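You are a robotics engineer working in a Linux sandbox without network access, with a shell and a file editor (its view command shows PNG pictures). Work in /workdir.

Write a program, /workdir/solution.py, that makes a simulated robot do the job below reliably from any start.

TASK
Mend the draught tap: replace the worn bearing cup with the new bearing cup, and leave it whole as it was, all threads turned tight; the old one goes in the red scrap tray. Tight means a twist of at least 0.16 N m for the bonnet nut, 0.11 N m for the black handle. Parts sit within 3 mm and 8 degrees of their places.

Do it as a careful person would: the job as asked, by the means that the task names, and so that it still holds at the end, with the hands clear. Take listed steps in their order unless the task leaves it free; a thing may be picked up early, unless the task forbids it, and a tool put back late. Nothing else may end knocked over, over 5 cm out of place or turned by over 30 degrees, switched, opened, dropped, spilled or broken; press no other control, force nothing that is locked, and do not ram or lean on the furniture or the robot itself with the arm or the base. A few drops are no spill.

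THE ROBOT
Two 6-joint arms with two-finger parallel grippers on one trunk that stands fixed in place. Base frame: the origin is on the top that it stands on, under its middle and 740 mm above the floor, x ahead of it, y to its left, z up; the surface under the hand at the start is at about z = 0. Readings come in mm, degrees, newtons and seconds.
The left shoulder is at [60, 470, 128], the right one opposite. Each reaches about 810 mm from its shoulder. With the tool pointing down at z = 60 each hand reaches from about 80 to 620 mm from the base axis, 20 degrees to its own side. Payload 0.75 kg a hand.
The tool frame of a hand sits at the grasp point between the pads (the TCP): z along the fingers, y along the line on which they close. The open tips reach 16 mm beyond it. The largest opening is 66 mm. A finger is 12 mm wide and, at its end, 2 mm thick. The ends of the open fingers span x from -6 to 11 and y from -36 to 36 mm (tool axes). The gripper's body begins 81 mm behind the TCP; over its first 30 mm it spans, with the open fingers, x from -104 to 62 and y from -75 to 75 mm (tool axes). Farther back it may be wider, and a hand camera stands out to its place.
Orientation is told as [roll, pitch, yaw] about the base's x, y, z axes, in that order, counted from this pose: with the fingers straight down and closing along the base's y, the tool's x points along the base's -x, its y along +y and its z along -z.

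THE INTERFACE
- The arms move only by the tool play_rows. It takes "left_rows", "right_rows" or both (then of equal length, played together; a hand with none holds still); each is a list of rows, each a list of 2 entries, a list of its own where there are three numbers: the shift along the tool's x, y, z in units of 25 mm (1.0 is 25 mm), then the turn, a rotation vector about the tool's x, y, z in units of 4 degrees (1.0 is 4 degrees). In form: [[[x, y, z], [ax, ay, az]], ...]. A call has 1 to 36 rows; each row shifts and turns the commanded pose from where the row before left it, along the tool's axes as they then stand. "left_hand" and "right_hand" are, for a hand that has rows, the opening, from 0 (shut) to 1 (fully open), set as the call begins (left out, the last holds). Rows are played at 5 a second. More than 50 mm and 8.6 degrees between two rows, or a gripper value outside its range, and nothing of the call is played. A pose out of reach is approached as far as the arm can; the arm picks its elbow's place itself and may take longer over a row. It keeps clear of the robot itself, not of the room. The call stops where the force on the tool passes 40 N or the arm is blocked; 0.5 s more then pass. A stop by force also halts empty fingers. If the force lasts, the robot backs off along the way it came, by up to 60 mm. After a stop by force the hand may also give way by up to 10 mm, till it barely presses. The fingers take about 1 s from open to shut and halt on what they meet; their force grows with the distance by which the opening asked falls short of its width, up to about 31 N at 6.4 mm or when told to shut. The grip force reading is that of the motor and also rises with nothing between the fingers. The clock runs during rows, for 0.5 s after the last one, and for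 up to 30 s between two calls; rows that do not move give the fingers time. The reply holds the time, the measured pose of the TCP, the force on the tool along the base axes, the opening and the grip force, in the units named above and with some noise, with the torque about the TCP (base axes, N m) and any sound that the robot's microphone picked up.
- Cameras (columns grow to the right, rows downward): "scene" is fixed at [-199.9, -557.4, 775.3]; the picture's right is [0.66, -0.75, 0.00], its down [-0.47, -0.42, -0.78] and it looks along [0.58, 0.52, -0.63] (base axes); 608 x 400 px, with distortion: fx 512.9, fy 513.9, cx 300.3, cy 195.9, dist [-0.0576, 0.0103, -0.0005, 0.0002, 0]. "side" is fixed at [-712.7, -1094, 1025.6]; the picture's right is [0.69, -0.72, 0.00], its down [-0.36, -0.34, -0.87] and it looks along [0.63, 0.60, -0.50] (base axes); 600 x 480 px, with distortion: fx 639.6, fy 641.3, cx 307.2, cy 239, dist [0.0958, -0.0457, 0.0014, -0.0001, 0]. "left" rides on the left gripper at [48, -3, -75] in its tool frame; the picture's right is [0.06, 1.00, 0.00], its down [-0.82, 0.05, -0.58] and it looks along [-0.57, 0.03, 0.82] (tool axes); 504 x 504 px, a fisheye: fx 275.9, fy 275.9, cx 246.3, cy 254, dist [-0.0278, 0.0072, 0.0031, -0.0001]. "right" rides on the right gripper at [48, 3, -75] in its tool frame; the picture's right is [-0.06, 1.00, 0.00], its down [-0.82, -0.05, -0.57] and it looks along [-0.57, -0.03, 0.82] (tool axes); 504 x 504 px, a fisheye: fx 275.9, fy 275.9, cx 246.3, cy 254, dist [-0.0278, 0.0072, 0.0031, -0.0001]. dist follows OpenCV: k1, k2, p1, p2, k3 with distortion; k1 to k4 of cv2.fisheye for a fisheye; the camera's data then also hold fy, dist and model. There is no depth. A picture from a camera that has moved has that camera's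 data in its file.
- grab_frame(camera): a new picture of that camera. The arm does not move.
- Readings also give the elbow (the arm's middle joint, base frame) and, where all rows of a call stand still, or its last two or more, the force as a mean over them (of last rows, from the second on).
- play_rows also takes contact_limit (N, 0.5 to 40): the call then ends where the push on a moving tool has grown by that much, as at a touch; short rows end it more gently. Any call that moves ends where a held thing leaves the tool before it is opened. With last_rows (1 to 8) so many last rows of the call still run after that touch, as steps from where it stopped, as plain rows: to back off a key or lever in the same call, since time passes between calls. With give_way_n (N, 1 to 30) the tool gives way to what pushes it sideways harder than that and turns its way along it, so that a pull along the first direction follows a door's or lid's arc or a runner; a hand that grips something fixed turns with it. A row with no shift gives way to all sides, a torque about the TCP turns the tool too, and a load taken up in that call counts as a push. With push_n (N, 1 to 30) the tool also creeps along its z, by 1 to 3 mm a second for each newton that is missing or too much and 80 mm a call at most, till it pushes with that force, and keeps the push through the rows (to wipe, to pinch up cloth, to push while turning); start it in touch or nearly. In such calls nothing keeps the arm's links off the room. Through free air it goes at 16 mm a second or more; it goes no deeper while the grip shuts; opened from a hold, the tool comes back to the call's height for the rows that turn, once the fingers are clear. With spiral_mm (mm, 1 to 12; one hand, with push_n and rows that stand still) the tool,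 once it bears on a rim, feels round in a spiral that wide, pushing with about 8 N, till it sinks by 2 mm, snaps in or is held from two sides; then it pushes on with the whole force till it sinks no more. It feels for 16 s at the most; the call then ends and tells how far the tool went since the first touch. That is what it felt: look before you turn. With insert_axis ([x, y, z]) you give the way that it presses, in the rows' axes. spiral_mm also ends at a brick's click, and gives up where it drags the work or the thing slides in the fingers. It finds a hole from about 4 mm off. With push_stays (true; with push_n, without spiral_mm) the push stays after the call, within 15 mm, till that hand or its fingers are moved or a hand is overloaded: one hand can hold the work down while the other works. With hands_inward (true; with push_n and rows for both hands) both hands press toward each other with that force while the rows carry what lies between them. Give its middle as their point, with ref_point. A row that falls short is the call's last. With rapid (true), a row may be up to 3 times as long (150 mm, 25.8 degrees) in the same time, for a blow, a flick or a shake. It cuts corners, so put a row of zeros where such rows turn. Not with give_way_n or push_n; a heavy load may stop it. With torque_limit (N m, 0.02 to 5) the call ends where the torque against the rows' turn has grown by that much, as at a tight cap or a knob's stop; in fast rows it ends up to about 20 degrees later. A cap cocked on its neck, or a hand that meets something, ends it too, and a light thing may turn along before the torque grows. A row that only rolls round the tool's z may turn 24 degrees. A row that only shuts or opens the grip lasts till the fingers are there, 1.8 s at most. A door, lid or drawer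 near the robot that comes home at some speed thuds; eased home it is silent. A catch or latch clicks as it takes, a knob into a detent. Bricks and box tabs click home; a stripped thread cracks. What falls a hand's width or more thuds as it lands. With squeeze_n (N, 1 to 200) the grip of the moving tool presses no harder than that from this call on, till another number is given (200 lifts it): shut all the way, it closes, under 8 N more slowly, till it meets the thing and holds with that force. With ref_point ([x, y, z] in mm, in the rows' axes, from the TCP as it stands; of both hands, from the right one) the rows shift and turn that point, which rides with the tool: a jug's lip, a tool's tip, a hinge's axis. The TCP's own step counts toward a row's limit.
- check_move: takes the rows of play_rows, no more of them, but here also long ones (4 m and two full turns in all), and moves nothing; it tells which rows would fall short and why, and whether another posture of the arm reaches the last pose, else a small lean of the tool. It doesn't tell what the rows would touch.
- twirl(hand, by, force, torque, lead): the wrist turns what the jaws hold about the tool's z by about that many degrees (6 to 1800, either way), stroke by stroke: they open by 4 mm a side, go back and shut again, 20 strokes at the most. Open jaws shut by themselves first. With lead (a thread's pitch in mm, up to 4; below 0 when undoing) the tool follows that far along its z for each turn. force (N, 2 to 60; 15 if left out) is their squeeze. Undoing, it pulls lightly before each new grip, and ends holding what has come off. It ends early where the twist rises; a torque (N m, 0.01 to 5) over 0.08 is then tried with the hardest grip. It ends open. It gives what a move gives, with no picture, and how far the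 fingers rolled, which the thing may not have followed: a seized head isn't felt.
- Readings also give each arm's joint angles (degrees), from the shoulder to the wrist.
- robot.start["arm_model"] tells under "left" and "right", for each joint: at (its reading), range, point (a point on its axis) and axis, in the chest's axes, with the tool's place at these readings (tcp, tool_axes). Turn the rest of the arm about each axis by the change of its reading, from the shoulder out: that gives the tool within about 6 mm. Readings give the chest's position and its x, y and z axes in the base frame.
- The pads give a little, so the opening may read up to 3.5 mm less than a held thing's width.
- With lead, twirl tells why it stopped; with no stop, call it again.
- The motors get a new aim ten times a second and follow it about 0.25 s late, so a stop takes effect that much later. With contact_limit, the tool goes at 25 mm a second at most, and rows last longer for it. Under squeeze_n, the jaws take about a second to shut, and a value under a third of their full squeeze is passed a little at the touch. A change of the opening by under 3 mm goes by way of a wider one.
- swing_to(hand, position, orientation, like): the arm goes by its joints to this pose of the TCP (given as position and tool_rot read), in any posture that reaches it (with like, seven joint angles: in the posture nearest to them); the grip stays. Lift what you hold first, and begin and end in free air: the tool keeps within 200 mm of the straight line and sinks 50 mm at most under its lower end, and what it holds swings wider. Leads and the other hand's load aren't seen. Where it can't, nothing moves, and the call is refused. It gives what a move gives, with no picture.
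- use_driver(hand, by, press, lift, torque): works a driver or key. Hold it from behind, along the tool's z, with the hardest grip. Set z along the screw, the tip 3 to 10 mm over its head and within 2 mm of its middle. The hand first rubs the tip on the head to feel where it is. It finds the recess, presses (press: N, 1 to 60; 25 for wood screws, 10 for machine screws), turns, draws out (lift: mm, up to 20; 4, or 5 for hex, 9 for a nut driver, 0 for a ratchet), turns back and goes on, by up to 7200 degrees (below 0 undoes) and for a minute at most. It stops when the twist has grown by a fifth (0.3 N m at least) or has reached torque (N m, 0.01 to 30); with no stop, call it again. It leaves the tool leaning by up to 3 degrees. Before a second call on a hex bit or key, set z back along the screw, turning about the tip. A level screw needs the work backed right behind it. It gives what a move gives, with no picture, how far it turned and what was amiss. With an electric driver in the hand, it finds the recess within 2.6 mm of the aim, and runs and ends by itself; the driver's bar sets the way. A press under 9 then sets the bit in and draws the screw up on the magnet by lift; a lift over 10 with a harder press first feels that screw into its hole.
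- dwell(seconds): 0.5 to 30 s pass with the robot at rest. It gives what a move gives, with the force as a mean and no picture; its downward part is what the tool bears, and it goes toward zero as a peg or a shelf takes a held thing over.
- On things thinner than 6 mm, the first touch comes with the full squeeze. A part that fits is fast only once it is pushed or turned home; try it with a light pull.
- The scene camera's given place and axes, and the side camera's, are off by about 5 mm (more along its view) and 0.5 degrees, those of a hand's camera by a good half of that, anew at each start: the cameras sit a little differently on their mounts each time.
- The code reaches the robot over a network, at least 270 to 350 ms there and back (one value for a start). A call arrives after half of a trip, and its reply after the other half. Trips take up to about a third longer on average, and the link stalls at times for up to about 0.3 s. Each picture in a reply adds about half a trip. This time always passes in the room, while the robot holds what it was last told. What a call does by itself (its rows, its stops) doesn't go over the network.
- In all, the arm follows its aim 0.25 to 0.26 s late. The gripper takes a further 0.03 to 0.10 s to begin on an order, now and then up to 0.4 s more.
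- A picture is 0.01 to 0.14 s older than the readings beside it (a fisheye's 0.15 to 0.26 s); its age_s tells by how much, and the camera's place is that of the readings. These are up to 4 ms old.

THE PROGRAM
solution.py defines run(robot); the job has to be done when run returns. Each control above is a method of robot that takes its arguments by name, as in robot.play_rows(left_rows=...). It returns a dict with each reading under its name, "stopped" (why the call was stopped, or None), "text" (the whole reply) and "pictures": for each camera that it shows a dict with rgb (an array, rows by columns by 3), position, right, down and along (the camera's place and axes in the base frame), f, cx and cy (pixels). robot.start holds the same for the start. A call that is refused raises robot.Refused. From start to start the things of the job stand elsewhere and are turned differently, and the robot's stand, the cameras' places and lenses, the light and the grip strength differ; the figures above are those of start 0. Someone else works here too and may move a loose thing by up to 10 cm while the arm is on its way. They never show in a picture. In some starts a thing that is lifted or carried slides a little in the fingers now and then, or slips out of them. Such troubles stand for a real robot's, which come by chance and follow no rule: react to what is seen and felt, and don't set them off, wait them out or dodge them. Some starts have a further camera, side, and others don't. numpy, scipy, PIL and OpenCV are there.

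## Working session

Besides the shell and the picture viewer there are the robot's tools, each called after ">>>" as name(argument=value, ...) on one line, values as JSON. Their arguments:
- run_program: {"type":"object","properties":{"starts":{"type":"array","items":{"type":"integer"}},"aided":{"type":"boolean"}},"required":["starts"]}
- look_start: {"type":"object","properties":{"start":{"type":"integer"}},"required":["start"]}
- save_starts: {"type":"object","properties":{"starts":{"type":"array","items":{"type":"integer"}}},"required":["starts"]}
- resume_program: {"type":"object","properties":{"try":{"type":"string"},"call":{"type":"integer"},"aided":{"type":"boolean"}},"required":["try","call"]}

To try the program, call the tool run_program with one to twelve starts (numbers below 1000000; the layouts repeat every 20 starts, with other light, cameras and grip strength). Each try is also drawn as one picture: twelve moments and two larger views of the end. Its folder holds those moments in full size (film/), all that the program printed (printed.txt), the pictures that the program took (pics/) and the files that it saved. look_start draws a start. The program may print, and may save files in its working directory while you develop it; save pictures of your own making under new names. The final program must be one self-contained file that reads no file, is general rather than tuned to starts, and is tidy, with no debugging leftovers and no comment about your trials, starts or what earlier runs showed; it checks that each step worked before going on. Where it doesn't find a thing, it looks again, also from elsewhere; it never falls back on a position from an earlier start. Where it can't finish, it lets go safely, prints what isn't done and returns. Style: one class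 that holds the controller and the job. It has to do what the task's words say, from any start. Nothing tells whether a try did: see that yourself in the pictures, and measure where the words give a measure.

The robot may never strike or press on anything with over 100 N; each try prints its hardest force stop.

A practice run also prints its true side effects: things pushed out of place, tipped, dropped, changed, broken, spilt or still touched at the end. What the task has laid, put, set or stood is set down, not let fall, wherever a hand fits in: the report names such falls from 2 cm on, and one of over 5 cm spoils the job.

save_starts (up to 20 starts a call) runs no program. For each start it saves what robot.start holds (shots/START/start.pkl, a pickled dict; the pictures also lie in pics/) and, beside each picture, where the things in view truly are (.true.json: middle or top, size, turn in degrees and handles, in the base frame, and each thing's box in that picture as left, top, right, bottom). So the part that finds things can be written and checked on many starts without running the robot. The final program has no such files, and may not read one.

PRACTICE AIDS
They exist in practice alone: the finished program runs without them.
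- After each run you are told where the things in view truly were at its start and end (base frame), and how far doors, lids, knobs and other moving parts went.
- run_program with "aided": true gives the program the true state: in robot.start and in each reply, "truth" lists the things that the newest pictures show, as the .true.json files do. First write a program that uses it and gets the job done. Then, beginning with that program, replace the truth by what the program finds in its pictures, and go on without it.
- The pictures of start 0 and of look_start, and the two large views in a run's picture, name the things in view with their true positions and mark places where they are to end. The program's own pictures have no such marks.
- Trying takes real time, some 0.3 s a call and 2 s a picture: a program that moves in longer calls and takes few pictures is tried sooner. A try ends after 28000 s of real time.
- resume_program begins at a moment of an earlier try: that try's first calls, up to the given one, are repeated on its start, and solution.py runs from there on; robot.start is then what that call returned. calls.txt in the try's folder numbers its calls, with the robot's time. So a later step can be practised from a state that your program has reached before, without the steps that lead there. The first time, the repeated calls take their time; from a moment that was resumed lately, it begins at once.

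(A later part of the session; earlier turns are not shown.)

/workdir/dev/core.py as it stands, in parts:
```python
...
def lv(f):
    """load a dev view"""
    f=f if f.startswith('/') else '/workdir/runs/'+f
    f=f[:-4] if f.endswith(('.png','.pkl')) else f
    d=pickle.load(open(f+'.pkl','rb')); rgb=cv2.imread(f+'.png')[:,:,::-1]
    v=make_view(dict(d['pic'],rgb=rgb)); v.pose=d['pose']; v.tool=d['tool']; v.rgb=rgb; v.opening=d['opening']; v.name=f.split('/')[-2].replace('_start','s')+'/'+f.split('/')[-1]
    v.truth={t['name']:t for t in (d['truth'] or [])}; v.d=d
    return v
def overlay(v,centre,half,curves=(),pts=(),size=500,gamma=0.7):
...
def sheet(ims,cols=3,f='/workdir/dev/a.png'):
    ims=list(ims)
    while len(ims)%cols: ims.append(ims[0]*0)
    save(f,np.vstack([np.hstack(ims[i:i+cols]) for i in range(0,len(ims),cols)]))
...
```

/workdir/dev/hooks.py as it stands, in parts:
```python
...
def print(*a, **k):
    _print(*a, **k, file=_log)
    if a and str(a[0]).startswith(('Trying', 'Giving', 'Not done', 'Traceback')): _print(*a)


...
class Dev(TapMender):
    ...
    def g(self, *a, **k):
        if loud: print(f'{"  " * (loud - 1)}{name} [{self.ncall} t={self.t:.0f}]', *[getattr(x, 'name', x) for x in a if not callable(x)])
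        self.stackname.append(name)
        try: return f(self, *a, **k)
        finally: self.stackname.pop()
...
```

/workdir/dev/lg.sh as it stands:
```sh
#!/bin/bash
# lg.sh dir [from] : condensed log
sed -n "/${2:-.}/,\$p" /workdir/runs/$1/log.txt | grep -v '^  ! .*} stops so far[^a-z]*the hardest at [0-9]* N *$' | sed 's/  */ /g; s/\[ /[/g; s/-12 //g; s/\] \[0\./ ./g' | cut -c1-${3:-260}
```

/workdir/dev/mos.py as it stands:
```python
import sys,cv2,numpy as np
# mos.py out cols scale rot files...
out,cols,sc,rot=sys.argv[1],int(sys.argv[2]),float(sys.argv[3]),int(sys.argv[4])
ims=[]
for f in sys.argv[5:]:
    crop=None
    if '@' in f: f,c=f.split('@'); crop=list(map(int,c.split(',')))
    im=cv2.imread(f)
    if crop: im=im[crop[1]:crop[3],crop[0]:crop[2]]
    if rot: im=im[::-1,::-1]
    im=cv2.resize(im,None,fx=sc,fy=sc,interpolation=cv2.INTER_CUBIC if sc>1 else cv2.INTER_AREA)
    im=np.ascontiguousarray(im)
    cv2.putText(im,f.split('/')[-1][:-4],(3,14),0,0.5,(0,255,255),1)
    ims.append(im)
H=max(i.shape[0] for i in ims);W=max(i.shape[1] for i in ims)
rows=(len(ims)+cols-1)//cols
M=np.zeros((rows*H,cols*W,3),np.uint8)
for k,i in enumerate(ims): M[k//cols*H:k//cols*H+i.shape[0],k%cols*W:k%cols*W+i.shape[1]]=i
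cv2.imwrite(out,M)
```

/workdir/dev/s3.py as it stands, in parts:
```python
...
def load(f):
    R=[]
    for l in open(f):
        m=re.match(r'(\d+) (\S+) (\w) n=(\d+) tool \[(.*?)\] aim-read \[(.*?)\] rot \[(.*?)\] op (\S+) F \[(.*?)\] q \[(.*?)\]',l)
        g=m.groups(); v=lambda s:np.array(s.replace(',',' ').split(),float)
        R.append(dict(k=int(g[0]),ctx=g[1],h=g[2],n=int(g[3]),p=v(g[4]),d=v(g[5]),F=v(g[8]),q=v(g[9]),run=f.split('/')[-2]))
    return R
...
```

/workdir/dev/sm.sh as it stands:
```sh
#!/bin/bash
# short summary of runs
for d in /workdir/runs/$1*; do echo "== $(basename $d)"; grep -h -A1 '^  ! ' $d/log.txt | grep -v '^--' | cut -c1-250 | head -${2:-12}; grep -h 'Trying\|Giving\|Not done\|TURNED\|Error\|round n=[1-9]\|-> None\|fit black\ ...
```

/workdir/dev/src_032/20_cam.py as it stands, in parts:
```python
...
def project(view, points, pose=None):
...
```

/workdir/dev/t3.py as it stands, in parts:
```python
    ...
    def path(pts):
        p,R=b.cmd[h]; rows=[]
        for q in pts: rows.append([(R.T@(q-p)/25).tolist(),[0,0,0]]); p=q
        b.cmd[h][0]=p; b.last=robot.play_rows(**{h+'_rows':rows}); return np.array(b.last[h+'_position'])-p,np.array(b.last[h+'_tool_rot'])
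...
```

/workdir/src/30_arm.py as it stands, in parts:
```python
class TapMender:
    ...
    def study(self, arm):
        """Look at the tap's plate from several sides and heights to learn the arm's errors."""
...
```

```bash
cd /workdir; dev/sm.sh 033 | cut -c1-170; dev/lg.sh 033_start111 'refit.*washer' 220 | head -50; grep -n 'close_in/lower_to' runs/033_start111/trace.txt | sed -n 7,30p | sed 's/  */ /g; s/\[ /[/g' | cut -c1-200
```

```text
== 033_start100
 TURNED 1088 at [-0.9 0.2 116.1] [('bonnet nut', 93.0, -33.0, 0), ('ball lever', 72.0, -90.0, 0)]
 TURNED 1468 at [0.5 -0.5 182.4] [('black handle', 136.0, -89.0, 0), ('ball lever', 72.0, -95.0, 0)]
 fit black handle [0.3 0.2 136.6] sup 0.71 [345.0, 70.0, 174.0] 0 -89.0
end 502 1050.2 cpu 63
== 033_start101
 TURNED 1084 at [-0.5 0.3 116.2] [('bonnet nut', 93.0, -38.0, 0), ('ball lever', 72.0, -90.0, 0)]
 TURNED 1464 at [0. -0.1 183. ] [('black handle', 136.0, -82.0, 0), ('ball lever', 72.0, -90.0, 0)]
 fit black handle [0. 0.1 136.3] sup 0.65 [245.0, 20.0, 174.0] 0 -82.0
end 532 1123.2 cpu 71
== 033_start102
 TURNED 1080 at [-0.7 0.1 114.7] [('bonnet nut', 93.0, -42.0, 0), ('ball lever', 72.0, -90.0, 0)]
 TURNED 1460 at [0.2 1. 183.5] [('black handle', 136.0, -88.0, 1), ('ball lever', 72.0, -93.0, 1)]
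 fit black handle [-0.1 -0.3 136.5] sup 0.73 [345.0, 70.0, 174.0] 0 -88.0
end 499 1071.8 cpu 58
== 033_start103
 TURNED 1136 at [-0.3 0.2 116.4] [('bonnet nut', 93.0, -20.0, 0), ('ball lever', 72.0, -88.0, 0)]
 TURNED 1480 at [-0.4 -0.4 186.1] [('black handle', 136.0, -34.0, 1), ('ball lever', 72.0, -89.0, 0)]
 fit black handle [-0.4 -1. 136.3] sup 0.84 [345.0, -31.0, 174.0] 1 -34.0
end 477 1016.4 cpu 54
== 033_start104
 TURNED 1088 at [-1.6 -0.3 115.9] [('bonnet nut', 93.0, -51.0, 0), ('ball lever', 72.0, -89.0, 0)]
 TURNED 1468 at [0.4 -0.5 181.3] [('black handle', 136.0, -93.0, 0), ('ball lever', 72.0, -89.0, 0)]
 fit black handle [-0.1 -0. 136.5] sup 0.68 [345.0, 70.0, 174.0] 0 -92.0
end 505 1065.4 cpu 60
== 033_start105
 TURNED 1080 at [-0.3 0.1 116.1] [('bonnet nut', 93.0, 11.0, 0), ('ball lever', 72.0, -90.0, 0)]
 TURNED 1472 at [-0.3 -0.2 178.4] [('black handle', 137.0, -38.0, 0), ('ball lever', 72.0, -90.0, 0)]
 fit black handle [0.3 -0.3 136.2] sup 0.85 [245.0, -30.0, 174.0] 0 -38.0
end 470 970.5 cpu 59
== 033_start106
 TURNED 1080 at [-1.3 -0.4 115.4] [('bonnet nut', 93.0, -41.0, 0), ('ball lever', 72.0, -90.0, 0)]
 TURNED 1476 at [0.9 1. 182.3] [('black handle', 136.0, -103.0, 1), ('ball lever', 72.0, -93.0, 1)]
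 fit black handle [-0.3 2.4 136.3] sup 0.68 [345.0, 72.0, 174.0] 1 -103.0
 fit black handle [-0.2 0. 136.5] sup 0.70 [345.0, 70.0, 174.0] 0 -103.0
end 547 1140.0 cpu 67
== 033_start107
 TURNED 1084 at [-0.9 0.2 115. ] [('bonnet nut', 93.0, -45.0, 0), ('ball lever', 72.0, -90.0, 0)]
 TURNED 1460 at [-0.5 -0.4 181.6] [('black handle', 136.0, -89.0, 1), ('ball lever', 72.0, -90.0, 0)]
 fit black handle [-0.1 -0.2 136.5] sup 0.72 [345.0, 70.0, 174.0] 0 -89.0
end 509 1079.4 cpu 59
== 033_start108
 TURNED 1096 at [-1.3 0. 116.1] [('bonnet nut', 94.0, -55.0, 0), ('ball lever', 72.0, -90.0, 0)]
 TURNED 1460 at [0.2 -0.7 182.7] [('black handle', 136.0, -95.0, 1), ('ball lever', 72.0, -94.0, 1)]
 fit black handle [0.3 -0.1 136.4] sup 0.74 [345.0, 70.0, 174.0] 0 -95.0
end 535 1141.5 cpu 65
== 033_start111
 find friction washer near [137.5 130.5 -0.2] -> None true [125. 42. 0.]
 find friction washer near [137.5 130.5 -0.2] -> None true 
Trying again: the left hand does not come to its place.
Trying again: the left hand does not come to its place.
Trying again: the left hand does not come to its place.
Trying again: the left hand does not come to its place.
Trying again: the left hand does not come to its place.
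Trying again: the left hand does not come to its place.
Trying again: the left hand does not come to its place.
Giving up: the left hand does not come to its place.
Not done: refit the friction washer, refit the bonnet nut, refit the brass collar, refit the black handle, straighten the black handle
end 509 1106.8 cpu 84
== 033_start113
 round n=2 [-1. -0.6 103.6] -> [0.1 0.8 99.4] F [2.8, -2.4, 4.1]
 TURNED 1088 at [0. 0.2 117.6] [('bonnet nut', 93.0, -33.0, 0), ('ball lever', 72.0, -88.0, 0)]
 TURNED 1464 at [-0.4 0.3 182.6] [('black handle', 137.0, -87.0, 0), ('ball lever', 72.0, -88.0, 0)]
 fit black handle [-0. -0.1 136. ] sup 0.64 [345.0, 20.0, 174.0] 0 -87.0
end 503 1066.7 cpu 61
== 033_start114
 TURNED 1084 at [-1.2 -0.4 115.3] [('bonnet nut', 93.0, -47.0, 0), ('ball lever', 72.0, -90.0, 0)]
 find brass collar near [-144.6 37.5 -0.1] -> None true [-197. 123. 0.]
 find brass collar near [-59. 149.2 0. ] -> None true [-197. 123. 0.]
 TURNED 1492 at [-0. -0.1 184.3] [('black handle', 136.0, -116.0, 0), ('ball lever', 72.0, -90.0, 0)]
 fit black handle [0.2 0.1 136.6] sup 0.83 [345.0, 70.0, 174.0] 0 -114.0
end 494 1056.6 cpu 63
refit [273 t=594] friction washer
 fit lever [-0.2 0.2 0.1] sup 0.64 [345.0, 20.0, 111.0] 0 -86.0
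 fit lever [-0.7 1. -0.1] sup 0.76 [345.0, 20.0, 111.0] 0 -86.0
 fit lever [-0.1 0.6 0.1] sup 0.57 [345.0, 20.0, 111.0] 0 -86.0
 pick_up [281 t=604] friction washer
 close_in [281 t=604] friction washer [137.7 130.6 -0.3] None
 find friction washer near [137.7 130.6 -0.3] -> [137.5 130.5 -0.2] true [136. 130. 0.]
 lower n=5 [139. 129.1 16.8] miss [0.1 0.3 -0. -1.4 -0.9 -1.6] droop [-2.2 1.5 6.8] drag [-2.4 0.3 -8.8] lean 0.0
 find friction washer near [137.5 130.5 -0.2] -> None true [125. 42. 0.]
 find friction washer near [137.5 130.5 -0.2] -> None true 
 look_over [292 t=630] left friction washer [137.5 130.5 -0.2]
 sightings friction washer 1 [131. 52. 0.] true (array([125., 42., 4.]), 0)
 stand_up [294 t=632] friction washer [131. 52. 0.]
 examine [294 t=632] left friction washer [131. 52. 0.]
 sightings friction washer 3 [126. 42. 0.] true (array([125., 42., 4.]), 0)
 lies friction washer near [126. 42. 0.] -> (array([126. , 42. , 3.5]), array([0., 0., 1.])) true (array([125., 42., 4.]), 0, -40.0)
 close_in [300 t=647] friction washer [126. 42. 0.] None
 find friction washer near [126. 42. 0.] -> [126.3 41.5 -0. ] true [125. 42. 0.]
Trying again: the left hand does not come to its place.
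recover [315 t=682] friction washer
refit [317 t=686] friction washer
 fit lever [-0.1 0.3 0.1] sup 0.69 [345.0, 20.0, 111.0] 0 -86.0
 fit lever [-0.6 0.8 -0.1] sup 0.57 [345.0, 20.0, 111.0] 0 -86.0
 fit lever [-0.1 0.4 0.1] sup 0.50 [345.0, 20.0, 111.0] 0 -86.0
 pick_up [325 t=700] friction washer
 look_over [325 t=700] left friction washer [126.3 41.5 -0. ]
 sightings friction washer 1 [126. 42. 0.] true (array([125., 42., 4.]), 0)
 stand_up [327 t=706] friction washer [126. 42. 0.]
 examine [327 t=706] left friction washer [126. 42. 0.]
 sightings friction washer 3 [126. 42. 0.] true (array([125., 42., 4.]), 0)
 lies friction washer near [126. 42. 0.] -> (array([126. , 42. , 3.5]), array([0., 0., 1.])) true (array([125., 42., 4.]), 0, -40.0)
 close_in [333 t=720] friction washer [126. 42. 0.] None
 find friction washer near [126. 42. 0.] -> [126.2 41.4 -0.2] true [125. 42. 0.]
Trying again: the left hand does not come to its place.
recover [347 t=751] friction washer
refit [349 t=756] friction washer
 fit lever [-0.1 0.2 0.1] sup 0.62 [345.0, 20.0, 111.0] 0 -86.0
 fit lever [-0.6 0.9 -0.2] sup 0.76 [345.0, 20.0, 111.0] 0 -86.0
 fit lever [-0.3 0.5 0. ] sup 0.40 [345.0, 20.0, 111.0] 0 -86.0
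 pick_up [357 t=769] friction washer
 look_over [357 t=769] left friction washer [126.2 41.4 -0.2]
 sightings friction washer 1 [126. 42. 0.] true (array([125., 42., 4.]), 0)
 stand_up [359 t=775] friction washer [126. 42. 0.]
 examine [359 t=775] left friction washer [126. 42. 0.]
 sightings friction washer 3 [126. 42. 0.] true (array([125., 42., 4.]), 0)
 lies friction washer near [126. 42. 0.] -> (array([126. , 42. , 3.5]), array([0., 0., 1.])) true (array([125., 42., 4.]), 0, -40.0)
 close_in [365 t=789] friction washer [126. 42. 0.] None
 find friction washer near [126. 42. 0.] -> [126.1 41.5 -0.1] true [125. 42. 0.]
Trying again: the left hand does not come to its place.
recover [379 t=820] friction washer
237:286 close_in/lower_to l n=4 tool [138.9 130.9 29.9] aim-read [-4.2 2.7 -2.3] rot [0.8 -0.1 0.4] op 49.8 F [1.5, -0.1, 2.8] q [38.2 41. 65.9 -2.2 71.7 -6.5]
238:287 close_in/lower_to l n=2 tool [139.4 130.7 22.3] aim-read [-4.6 1.4 -2.6] rot [0.8 -0.1 0.4] op 49.8 F [0.6, 0.2, 2.4] q [38.2 41.6 66.3 -2.3 70.7 -6.4]
239:288 close_in/lower_to l n=2 tool [140.3 130. 18.4] aim-read [-5.9 0.8 -3.6] rot [0.9 0.1 0.3] op 49.8 F [1.0, -0.4, 2.5] q [38.2 42.1 66.2 -2.3 70.2 -6.3]
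251:307 close_in/lower_to l n=5 tool [128.1 38.2 28.2] aim-read [-4.8 1.8 -1.5] rot [0.6 -0.2 0.6] op 49.8 F [3.1, -2.8, 2.5] q [46.1 56.1 37.7 -2.2 84.7 -13.6]
252:308 close_in/lower_to l n=2 tool [127.4 39.1 22.2] aim-read [-4.7 2.1 -2.4] rot [0.6 -0.1 0.5] op 49.8 F [-0.6, 0.7, 0.9] q [46.1 56. 39.1 -2.2 83.5 -13.5]
253:309 close_in/lower_to l n=1 tool [127.5 38.9 21.2] aim-read [-4.8 2.8 -6. ] rot [0.8 -0.1 0.5] op 49.8 F [5.9, -2.0, 9.4] q [46. 56. 39.3 -2.1 83.2 -13.6]
254:310 close_in/lower_to l n=1 tool [127.5 38.8 21.1] aim-read [-4.9 3.3 -7.7] rot [0.9 -0.1 0.5] op 49.8 F [3.1, -3.1, 11.2] q [46.1 56. 39.2 -2.1 83.3 -13.5]
255:311 close_in/lower_to l n=1 tool [127.8 38.4 21.2] aim-read [-5.3 4.3 -9.6] rot [1.3 0.1 0.6] op 49.8 F [3.7, -2.5, 12.0] q [46. 55.7 39.9 -2. 82.6 -13.7]
256:312 close_in/lower_to l n=1 tool [128. 38. 21.4] aim-read [-5.7 5.4 -11.6] rot [1.7 0.5 0.7] op 49.8 F [3.9, -3.0, 11.3] q [46. 55.3 40.6 -2. 81.8 -13.6]
257:313 close_in/lower_to l n=1 tool [127.9 38.2 21.3] aim-read [-6. 6.2 -13.4] rot [2. 0.5 0.5] op 49.8 F [6.0, -4.6, 12.8] q [46. 55.3 40.7 -1.9 81.8 -13.5]
258:314 close_in/lower_to l n=1 tool [127.8 38.4 21.2] aim-read [-6.2 6.8 -15.1] rot [2.2 0.6 0.4] op 49.8 F [-0.1, 0.4, 11.3] q [46. 55.2 40.8 -1.9 81.7 -13.4]
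259:315 close_in/lower_to l n=1 tool [127.8 38.4 21.2] aim-read [-6.5 7.6 -16.9] rot [2.4 0.7 0.3] op 49.8 F [1.8, -3.1, 14.0] q [46. 55.2 40.8 -1.9 81.7 -13.4]
275:339 close_in/lower_to l n=4 tool [126.6 40.2 23.7] aim-read [-4.9 3.1 -1.1] rot [0.8 0.1 0.7] op 49.8 F [2.8, -2.3, 1.7] q [46.1 55.9 38.9 -2.3 84.1 -13.5]
276:340 close_in/lower_to l n=1 tool [126.5 40.3 21. ] aim-read [-4.4 2.6 -2.5] rot [0.8 0.1 0.6] op 49.8 F [-6.6, 6.7, 2.7] q [46.1 56. 39.4 -2.3 83.6 -13.5]
277:341 close_in/lower_to l n=1 tool [126.5 40.4 21. ] aim-read [-3.8 1.9 -6.6] rot [0.6 -0. 0.7] op 49.8 F [-8.7, 10.8, 5.4] q [46.1 56.1 39.2 -2.3 83.8 -13.6]
278:342 close_in/lower_to l n=1 tool [126.5 40.3 20.9] aim-read [-3.4 1.6 -8.2] rot [0.7 -0.1 0.8] op 49.8 F [-6.5, 7.2, 7.3] q [46.1 56. 39.3 -2.2 83.7 -13.6]
279:343 close_in/lower_to l n=1 tool [127.2 39.4 21.1] aim-read [-3.7 2.2 -10.1] rot [0.9 0. 0.9] op 49.8 F [-8.9, 10.9, 8.5] q [46.1 56.2 38.9 -2.2 83.7 -13.8]
280:344 close_in/lower_to l n=1 tool [127.7 38.4 20.8] aim-read [-4.2 3.3 -11.5] rot [1.1 -0.1 0.8] op 49.8 F [-6.3, 7.5, 10.7] q [46. 56.6 38.3 -2. 83.9 -13.7]
281:345 close_in/lower_to l n=1 tool [127.9 38.1 20.8] aim-read [-4.7 4.3 -13.1] rot [1.2 -0.1 0.9] op 49.8 F [1.7, 0.5, 14.4] q [46. 56.6 38.3 -1.9 83.8 -13.7]
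282:346 close_in/lower_to l n=1 tool [128.2 37.6 20.8] aim-read [-5.3 5.6 -14.9] rot [1.7 0.2 1. ] op 49.8 F [4.0, -1.9, 14.4] q [46. 56. 39.3 -1.9 82.8 -13.8]
283:347 close_in/lower_to l n=1 tool [128.5 37.4 21. ] aim-read [-6.2 7.1 -16.7] rot [2.2 0.5 1. ] op 49.8 F [3.4, -3.4, 15.4] q [46. 55.7 40. -1.8 82.1 -13.8]
299:371 close_in/lower_to l n=4 tool [126.9 39.6 26.6] aim-read [-5.1 2. 0.4] rot [0.5 -0.4 0.6] op 49.7 F [-0.1, 1.5, 1.8] q [46.1 56.3 37.7 -2.2 85.1 -13.6]
300:372 close_in/lower_to l n=2 tool [127.6 39.3 21.2] aim-read [-5.7 2.4 -0.1] rot [0.6 -0.2 0.6] op 49.7 F [2.7, -3.0, 1.7] q [46. 56.3 38.7 -2.2 83.8 -13.6]
301:373 close_in/lower_to l n=1 tool [127.6 39.1 20.8] aim-read [-6.1 3. -3.9] rot [0.8 -0.2 0.6] op 49.7 F [4.6, -2.1, 10.8] q [46. 56.3 38.8 -2.1 83.6 -13.6]
```

```bash
cd /workdir; ls runs/033_start111/v2[89]* runs/033_start111/v3[0-3]*.png | grep png; python3 dev/mos.py dev/a.png 3 1 0 runs/033_start111/v293*.png runs/033_start111/v29[5-9]*.png runs/033_start111/v30*.png; sed -n 243,251p runs/033_start111/trace.txt | sed 's/  */ /g; s/\[ /[/g' | cut -c1-200
```

```text
runs/033_start111/v280_l_find_lever.png
runs/033_start111/v283_l_close_in.png
runs/033_start111/v289_l_close_in.png
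runs/033_start111/v292_l_close_in.png
runs/033_start111/v294_l_look_over.png
runs/033_start111/v296_l_examine.png
runs/033_start111/v298_l_examine.png
runs/033_start111/v300_l_examine.png
runs/033_start111/v302_l_close_in.png
runs/033_start111/v320_l_find_lever.png
runs/033_start111/v322_l_find_lever.png
runs/033_start111/v324_l_find_lever.png
runs/033_start111/v327_l_look_over.png
runs/033_start111/v329_l_examine.png
runs/033_start111/v331_l_examine.png
runs/033_start111/v333_l_examine.png
runs/033_start111/v335_l_close_in.png
295 examine/travel l n=4 tool [131.3 53.2 99.8] aim-read [-1.3 -0.9 4. ] rot [0.2 -0.5 0.7] op 65.9 F [-8.7, 10.3, -2.4] q [44.9 50.4 35. -2.3 91.5 -0.1]
297 examine/travel l n=13 tool [132.1 51.7 104.4] aim-read [-1.5 2.5 -0.6] rot [0.7 -0.1 1. ] op 65.9 F [-3.0, 4.0, 0.0] q [44.9 51. 33. -2.2 92.8 59.6]
299 examine/travel l n=25 tool [133.2 51.3 106.7] aim-read [-5.1 0.3 -3. ] rot [0.8 0.2 0.4] op 65.9 F [1.1, -2.5, 2.0] q [44.9 51.2 32.1 -2.4 93.2 -59.8]
301 close_in/travel l n=15 tool [130.2 43.7 97.2] aim-read [-5.7 -1.7 1.6] rot [0.1 -0.4 0.2] op 49.8 F [-7.3, 7.7, -0.9] q [45.7 52.2 32.2 -2.5 92.1 -13.9]
303 lower_to/settle_at l n=23 tool [127.6 42.1 35.2] aim-read [-2.4 -0.9 8.6] rot [-0.4 -1. 0.4] op 49.8 F [-5.9, 5.7, -1.0] q [45.9 55.8 37.1 -2.4 86.4 -13.8]
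304 lower_to/settle_at l n=16 tool [128.3 38.2 38.6] aim-read [-3.3 0.6 6.9] rot [-0.2 -0.6 0.4] op 49.8 F [2.0, -3.2, 0.9] q [46.1 56. 35.9 -2.4 86.7 -13.5]
305 lower_to/settle_at l n=16 tool [125.7 40.7 33. ] aim-read [-1.6 -0.3 10.9] rot [-0.5 -1. 0.4] op 49.8 F [-0.4, 0.5, -0.7] q [46.1 55.7 37.6 -2.3 86. -13.5]
306 lower_to/settle_at l n=16 tool [127.3 39.5 39.5] aim-read [-1.6 -0.1 8.4] rot [-0.5 -1. 0.5] op 49.8 F [-4.2, 4.6, -0.8] q [46.1 55.8 36.1 -2.3 86.9 -13.5]
307 close_in/lower_to l n=5 tool [128.1 38.2 28.2] aim-read [-4.8 1.8 -1.5] rot [0.6 -0.2 0.6] op 49.8 F [3.1, -2.8, 2.5] q [46.1 56.1 37.7 -2.2 84.7 -13.6][ WARN:0@0.020] global loadsave.cpp:275 findDecoder imread_('runs/033_start111/v293*.png'): can't open/read file: check file path/integrity
Traceback (most recent call last):
  File "/workdir/dev/mos.py", line 11, in <module>
    im=cv2.resize(im,None,fx=sc,fy=sc,interpolation=cv2.INTER_CUBIC if sc>1 else cv2.INTER_AREA)
cv2.error: OpenCV(4.12.0) /io/opencv/modules/imgproc/src/resize.cpp:4208: error: (-215:Assertion failed) !ssize.empty() in function 'resize'
```

View /workdir/dev/a.png

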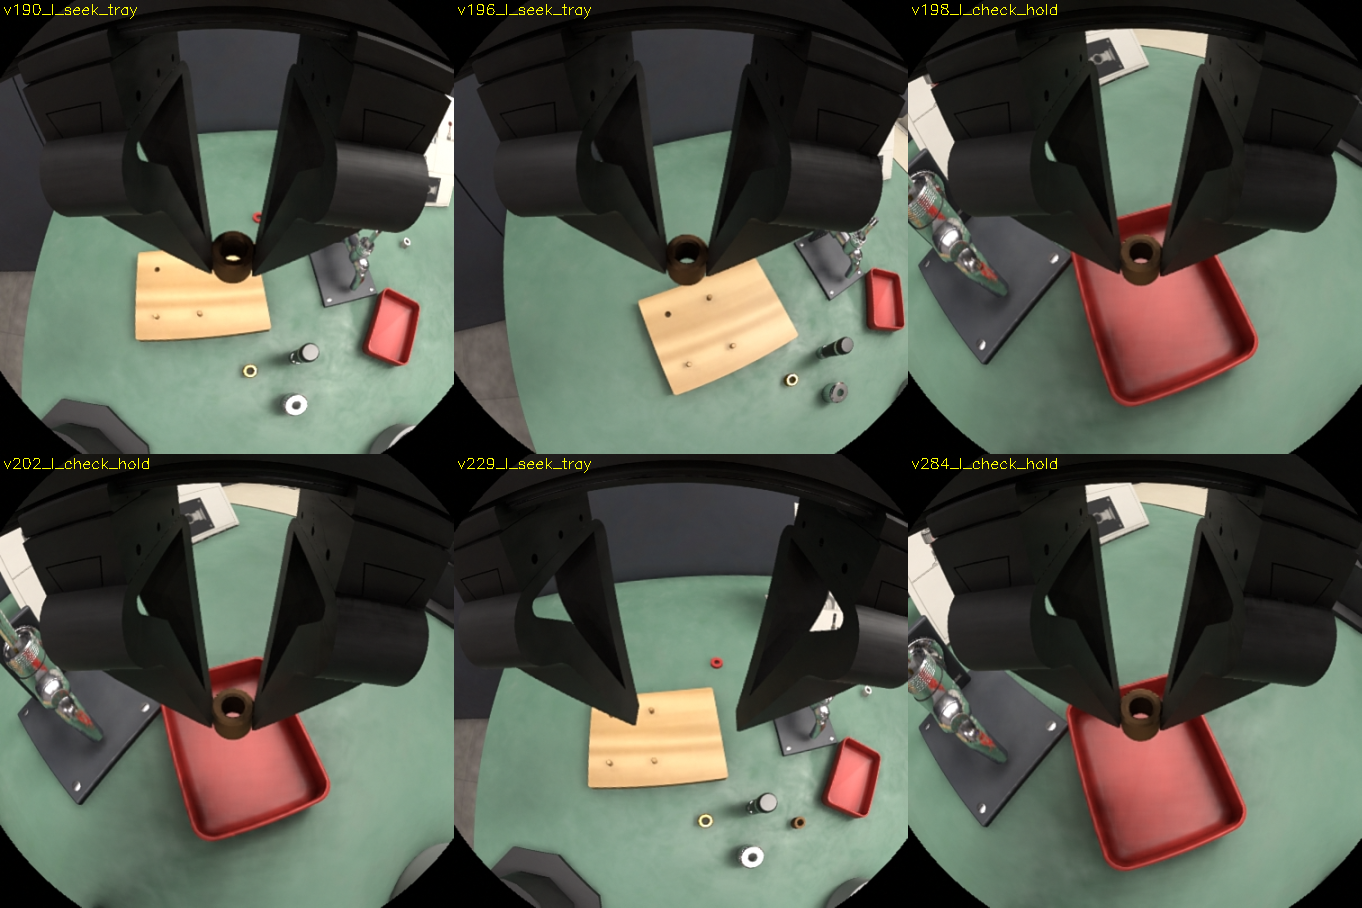

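```bash
cd /workdir; R=runs/033_start111; python3 dev/mos.py dev/a.png 3 0.9 0 $R/v289*.png $R/v294*.png $R/v296*.png $R/v298*.png $R/v300*.png $R/v302*.png; ls $R/film | head -20
```

```text
00_0s.png
01_45s.png
02_86s.png
03_131s.png
04_192s.png
05_273s.png
06_347s.png
07_478s.png
08_659s.png
09_817s.png
10_961s.png
11_1107s.png
```

View /workdir/dev/a.png

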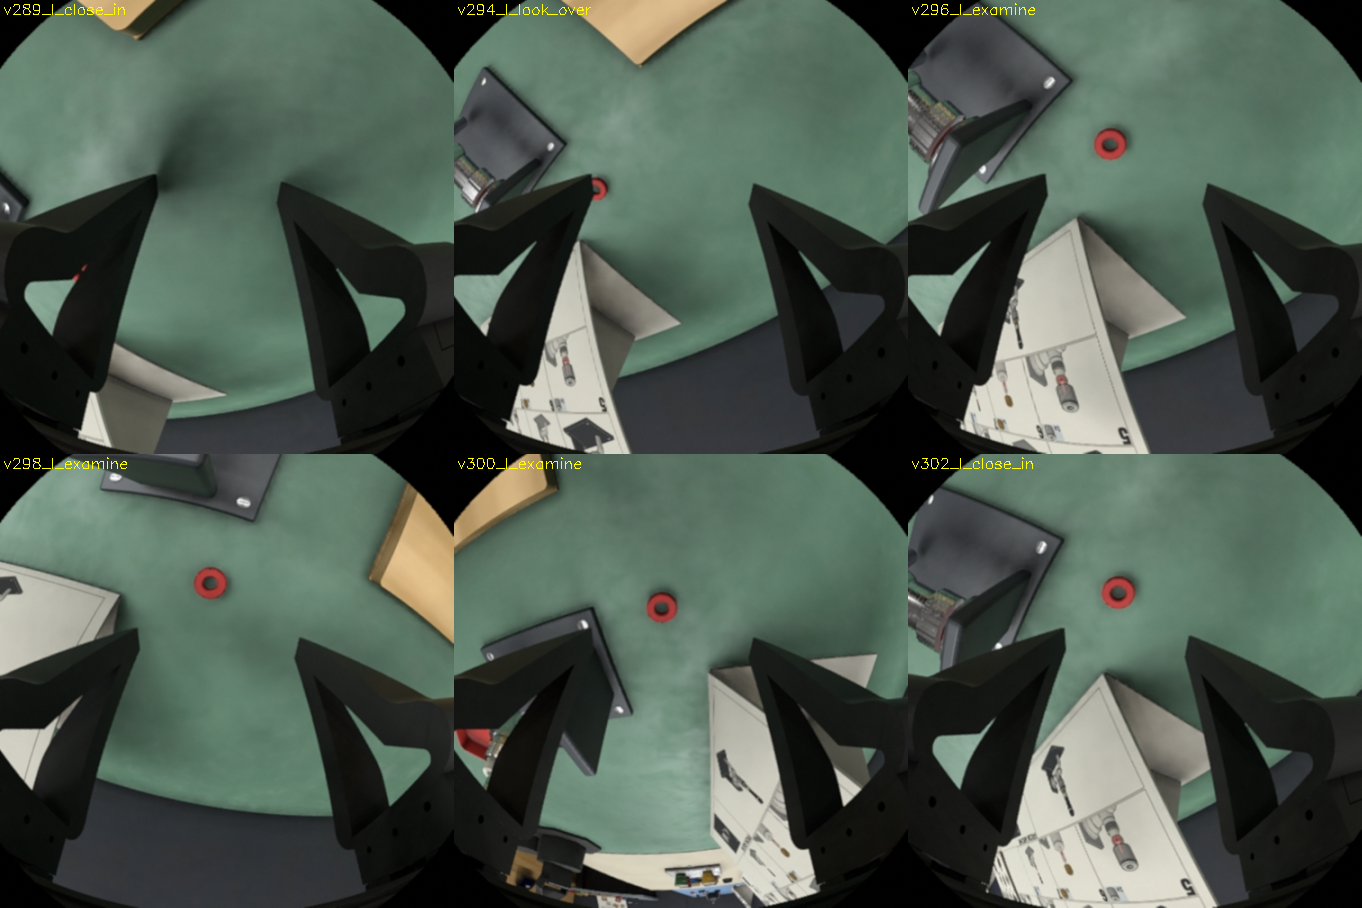

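View /workdir/runs/033_start111/film.png

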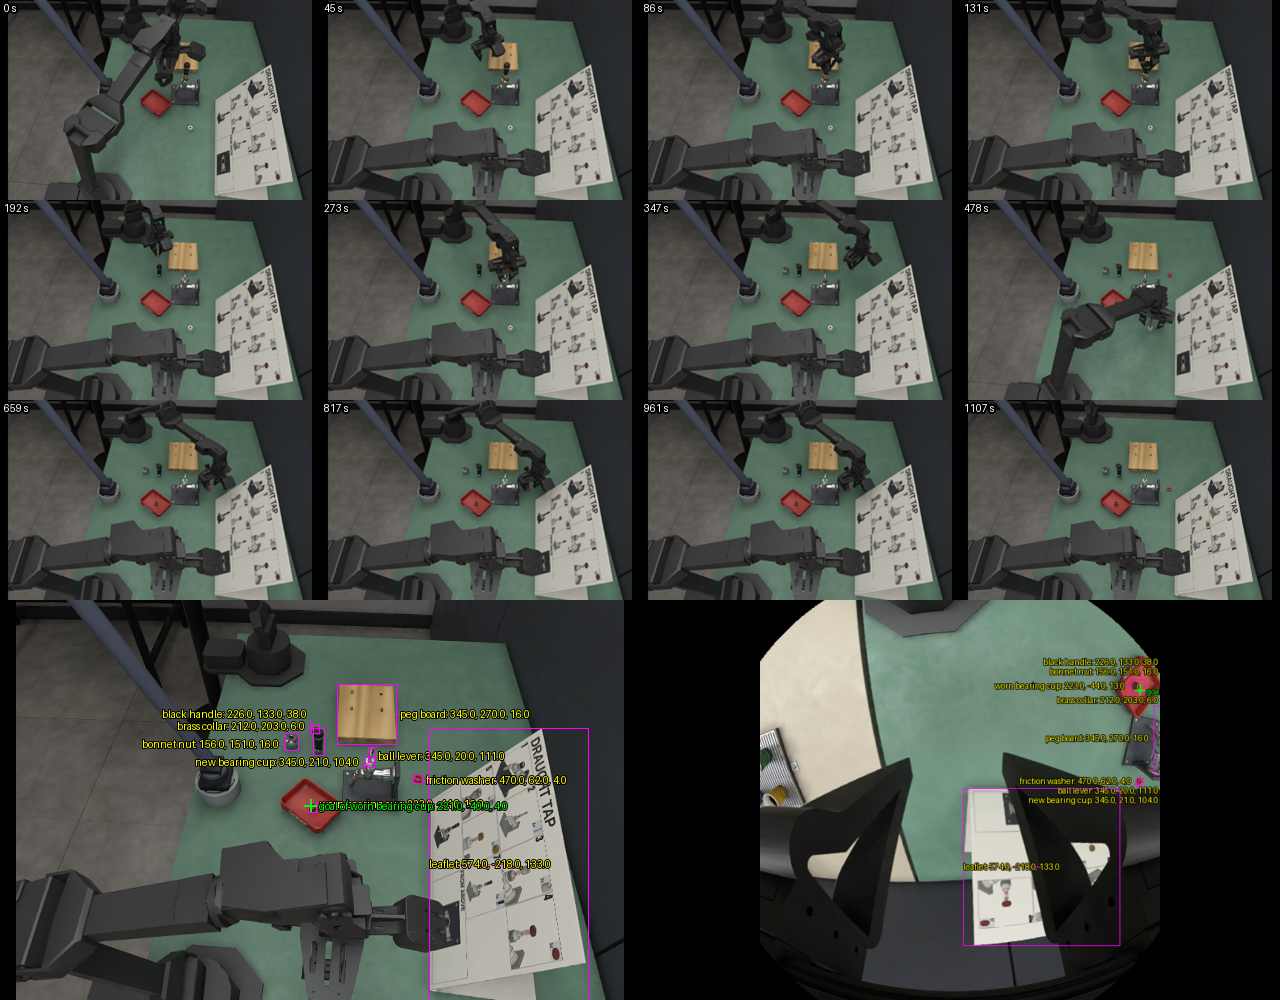

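```bash
cd /workdir; cat dev/core.py | head -40; cat > /tmp/c1.py <<'EOF'
import sys; sys.path.insert(0,'/workdir/dev')
from core import *
import pickle
p=pickle.load(open('/workdir/runs/033_start111/v302_l_close_in.pkl','rb'))
for t in p['truth']: print(t)
print(p['tool'], p['origin'])
EOF
python3 /tmp/c1.py
```

```text
import glob,pickle,json,os
for f in sorted(glob.glob('/workdir/src/[0-2]*.py')): exec(compile(open(f).read(),f,'exec'))
np.set_printoptions(linewidth=200,suppress=True,precision=2)
def rpy(v): return Rotation.from_euler('xyz',v,degrees=True).as_matrix()@FINGERS_DOWN
def hview(arm,st,pic):
    h=arm.name; v0=make_view(st['pictures'][h]); off=(v0.pose@np.linalg.inv(arm.camera))[:3,3]-st[h+'_position']
    v=make_view(pic); T=v.pose@np.linalg.inv(arm.camera); T[:3,3]-=off; v.joints=inverse(arm,T,arm.joints); v.rgb=pic['rgb']; return v
def save(f,rgb): cv2.imwrite(f,np.ascontiguousarray(rgb[:,:,::-1]))
def truth(S):
    d={}
    for f in glob.glob(f'/workdir/shots/{S}/pics/*.true.json'):
        for t in json.load(open(f))['things']: d[t['name']]=t
    return d
def lv(f):
    """load a dev view"""
    f=f if f.startswith('/') else '/workdir/runs/'+f
    f=f[:-4] if f.endswith(('.png','.pkl')) else f
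    d=pickle.load(open(f+'.pkl','rb')); rgb=cv2.imread(f+'.png')[:,:,::-1]
    v=make_view(dict(d['pic'],rgb=rgb)); v.pose=d['pose']; v.tool=d['tool']; v.rgb=rgb; v.opening=d['opening']; v.name=f.split('/')[-2].replace('_start','s')+'/'+f.split('/')[-1]
    v.truth={t['name']:t for t in (d['truth'] or [])}; v.d=d
    return v
def overlay(v,centre,half,curves=(),pts=(),size=500,gamma=0.7):
    c=np.round(centre).astype(int); S=size/(2*half)
    M=np.array([[S,0,-(c[0]-half)*S],[0,S,-(c[1]-half)*S]],float)
    im=cv2.warpAffine((255*(v.rgb/255.)**gamma).astype(np.uint8),M,(size,size),flags=cv2.INTER_CUBIC)
    for cv_ in curves:
        p=(cv_-(c-half))*S
        for q in p: cv2.circle(im,tuple(np.round(q).astype(int).tolist()),1,(0,255,255),-1)
    for ps in pts:
        for q in (ps-(c-half))*S: cv2.circle(im,tuple(np.round(q).astype(int).tolist()),1,(255,0,255),-1)
    im=np.ascontiguousarray(im[::-1,::-1]); cv2.putText(im,v.name,(3,14),0,0.5,(255,255,0),1); return im
def sheet(ims,cols=3,f='/workdir/dev/a.png'):
    ims=list(ims)
    while len(ims)%cols: ims.append(ims[0]*0)
    save(f,np.vstack([np.hstack(ims[i:i+cols]) for i in range(0,len(ims),cols)]))
PARTS={p.name:p for p in (NEW_CUP,WORN_CUP,WASHER,NUT,COLLAR,HANDLE)}
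def tfoot(v,name):
    t=v.truth.get(name)
    return None if t is None else np.r_[np.array(t['centre'][:2])-v.d['origin'],t['foot_top_z'][0]]
def views(pat): return [lv(f) for f in sorted(glob.glob('/workdir/runs/'+pat+'.pkl'))]
{'name': 'new bearing cup', 'centre': [345.0, 21.0, 104.0], 'size': [18.0, 18.0, 17.0], 'yaw': -150.0, 'tilt': 0, 'foot_top_z': [95.0, 112.0]}
{'name': 'friction washer', 'centre': [470.0, 62.0, 4.0], 'size': [22.0, 22.0, 7.0], 'yaw': -40.0, 'tilt': 0, 'foot_top_z': [0.0, 7.0]}
{'name': 'brass collar', 'centre': [212.0, 203.0, 6.0], 'size': [20.0, 20.0, 12.0], 'yaw': -57.0, 'tilt': 0, 'foot_top_z': [0.0, 12.0]}
{'name': 'bonnet nut', 'centre': [156.0, 151.0, 16.0], 'size': [34.0, 34.0, 31.0], 'yaw': -3.0, 'tilt': 0, 'foot_top_z': [0.0, 31.0]}
{'name': 'black handle', 'centre': [226.0, 133.0, 38.0], 'size': [26.0, 26.0, 75.0], 'yaw': -60.0, 'tilt': 0, 'foot_top_z': [0.0, 75.0]}
{'name': 'worn bearing cup', 'centre': [223.0, -44.0, 13.0], 'size': [18.0, 18.0, 17.0], 'yaw': -59.0, 'tilt': 0, 'foot_top_z': [4.0, 21.0]}
{'name': 'tap scrap', 'top': [221.0, -40.0, 4.0], 'size': [114.0, 84.0], 'yaw': -38.0}
{'name': 'peg board', 'centre': [345.0, 270.0, 16.0], 'size': [200.0, 150.0, 31.0], 'yaw': -90.0, 'tilt': 0, 'foot_top_z': [0.0, 31.0]}
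{'name': 'red scrap tray', 'centre': [221.0, -40.0, 14.0], 'size': [120.0, 90.0, 28.0], 'yaw': -38.0, 'tilt': 0, 'foot_top_z': [0.0, 28.0]}
{'name': 'leaflet', 'centre': [574.0, -218.0, 133.0], 'size': [420.0, 193.0, 265.0], 'yaw': -95.0, 'tilt': 0, 'foot_top_z': [0.0, 265.0]}
[[ -0.5    0.86   0.03 130.94]
 [  0.86   0.5   -0.03  43.93]
 [ -0.04   0.02  -1.    97.35]
 [  0.     0.     0.     1.  ]] [345.  20.]
```

```bash
cd /workdir; cat > /tmp/c1.py <<'EOF'
import sys; sys.path.insert(0,'/workdir/dev')
from core import *
ims=[]
def box(x0,x1,y0,y1,z0,z1):
    P=[]
    for s in np.linspace(0,1,25):
        for a in (0,1):
            for b in (0,1):
                P+=[[x0+(x1-x0)*s,(y0,y1)[a],(z0,z1)[b]],[(x0,x1)[a],y0+(y1-y0)*s,(z0,z1)[b]],[(x0,x1)[a],(y0,y1)[b],z0+(z1-z0)*s]]
    return np.array(P)
B=box(58,68,-33,33,6,100)
for f in ['033_start111/v296_l_examine','033_start111/v300_l_examine','033_start111/v302_l_close_in']+[g[:-4] for g in sorted(glob.glob('/workdir/runs/033_start111/v*study.pkl'))[:6]]:
    v=lv(f); px=project(v,B)
    ims.append(overlay(v,project(v,[62,0,60]),90,[px],size=450))
sheet(ims)
EOF
python3 /tmp/c1.py
```

```text
(no output)
```

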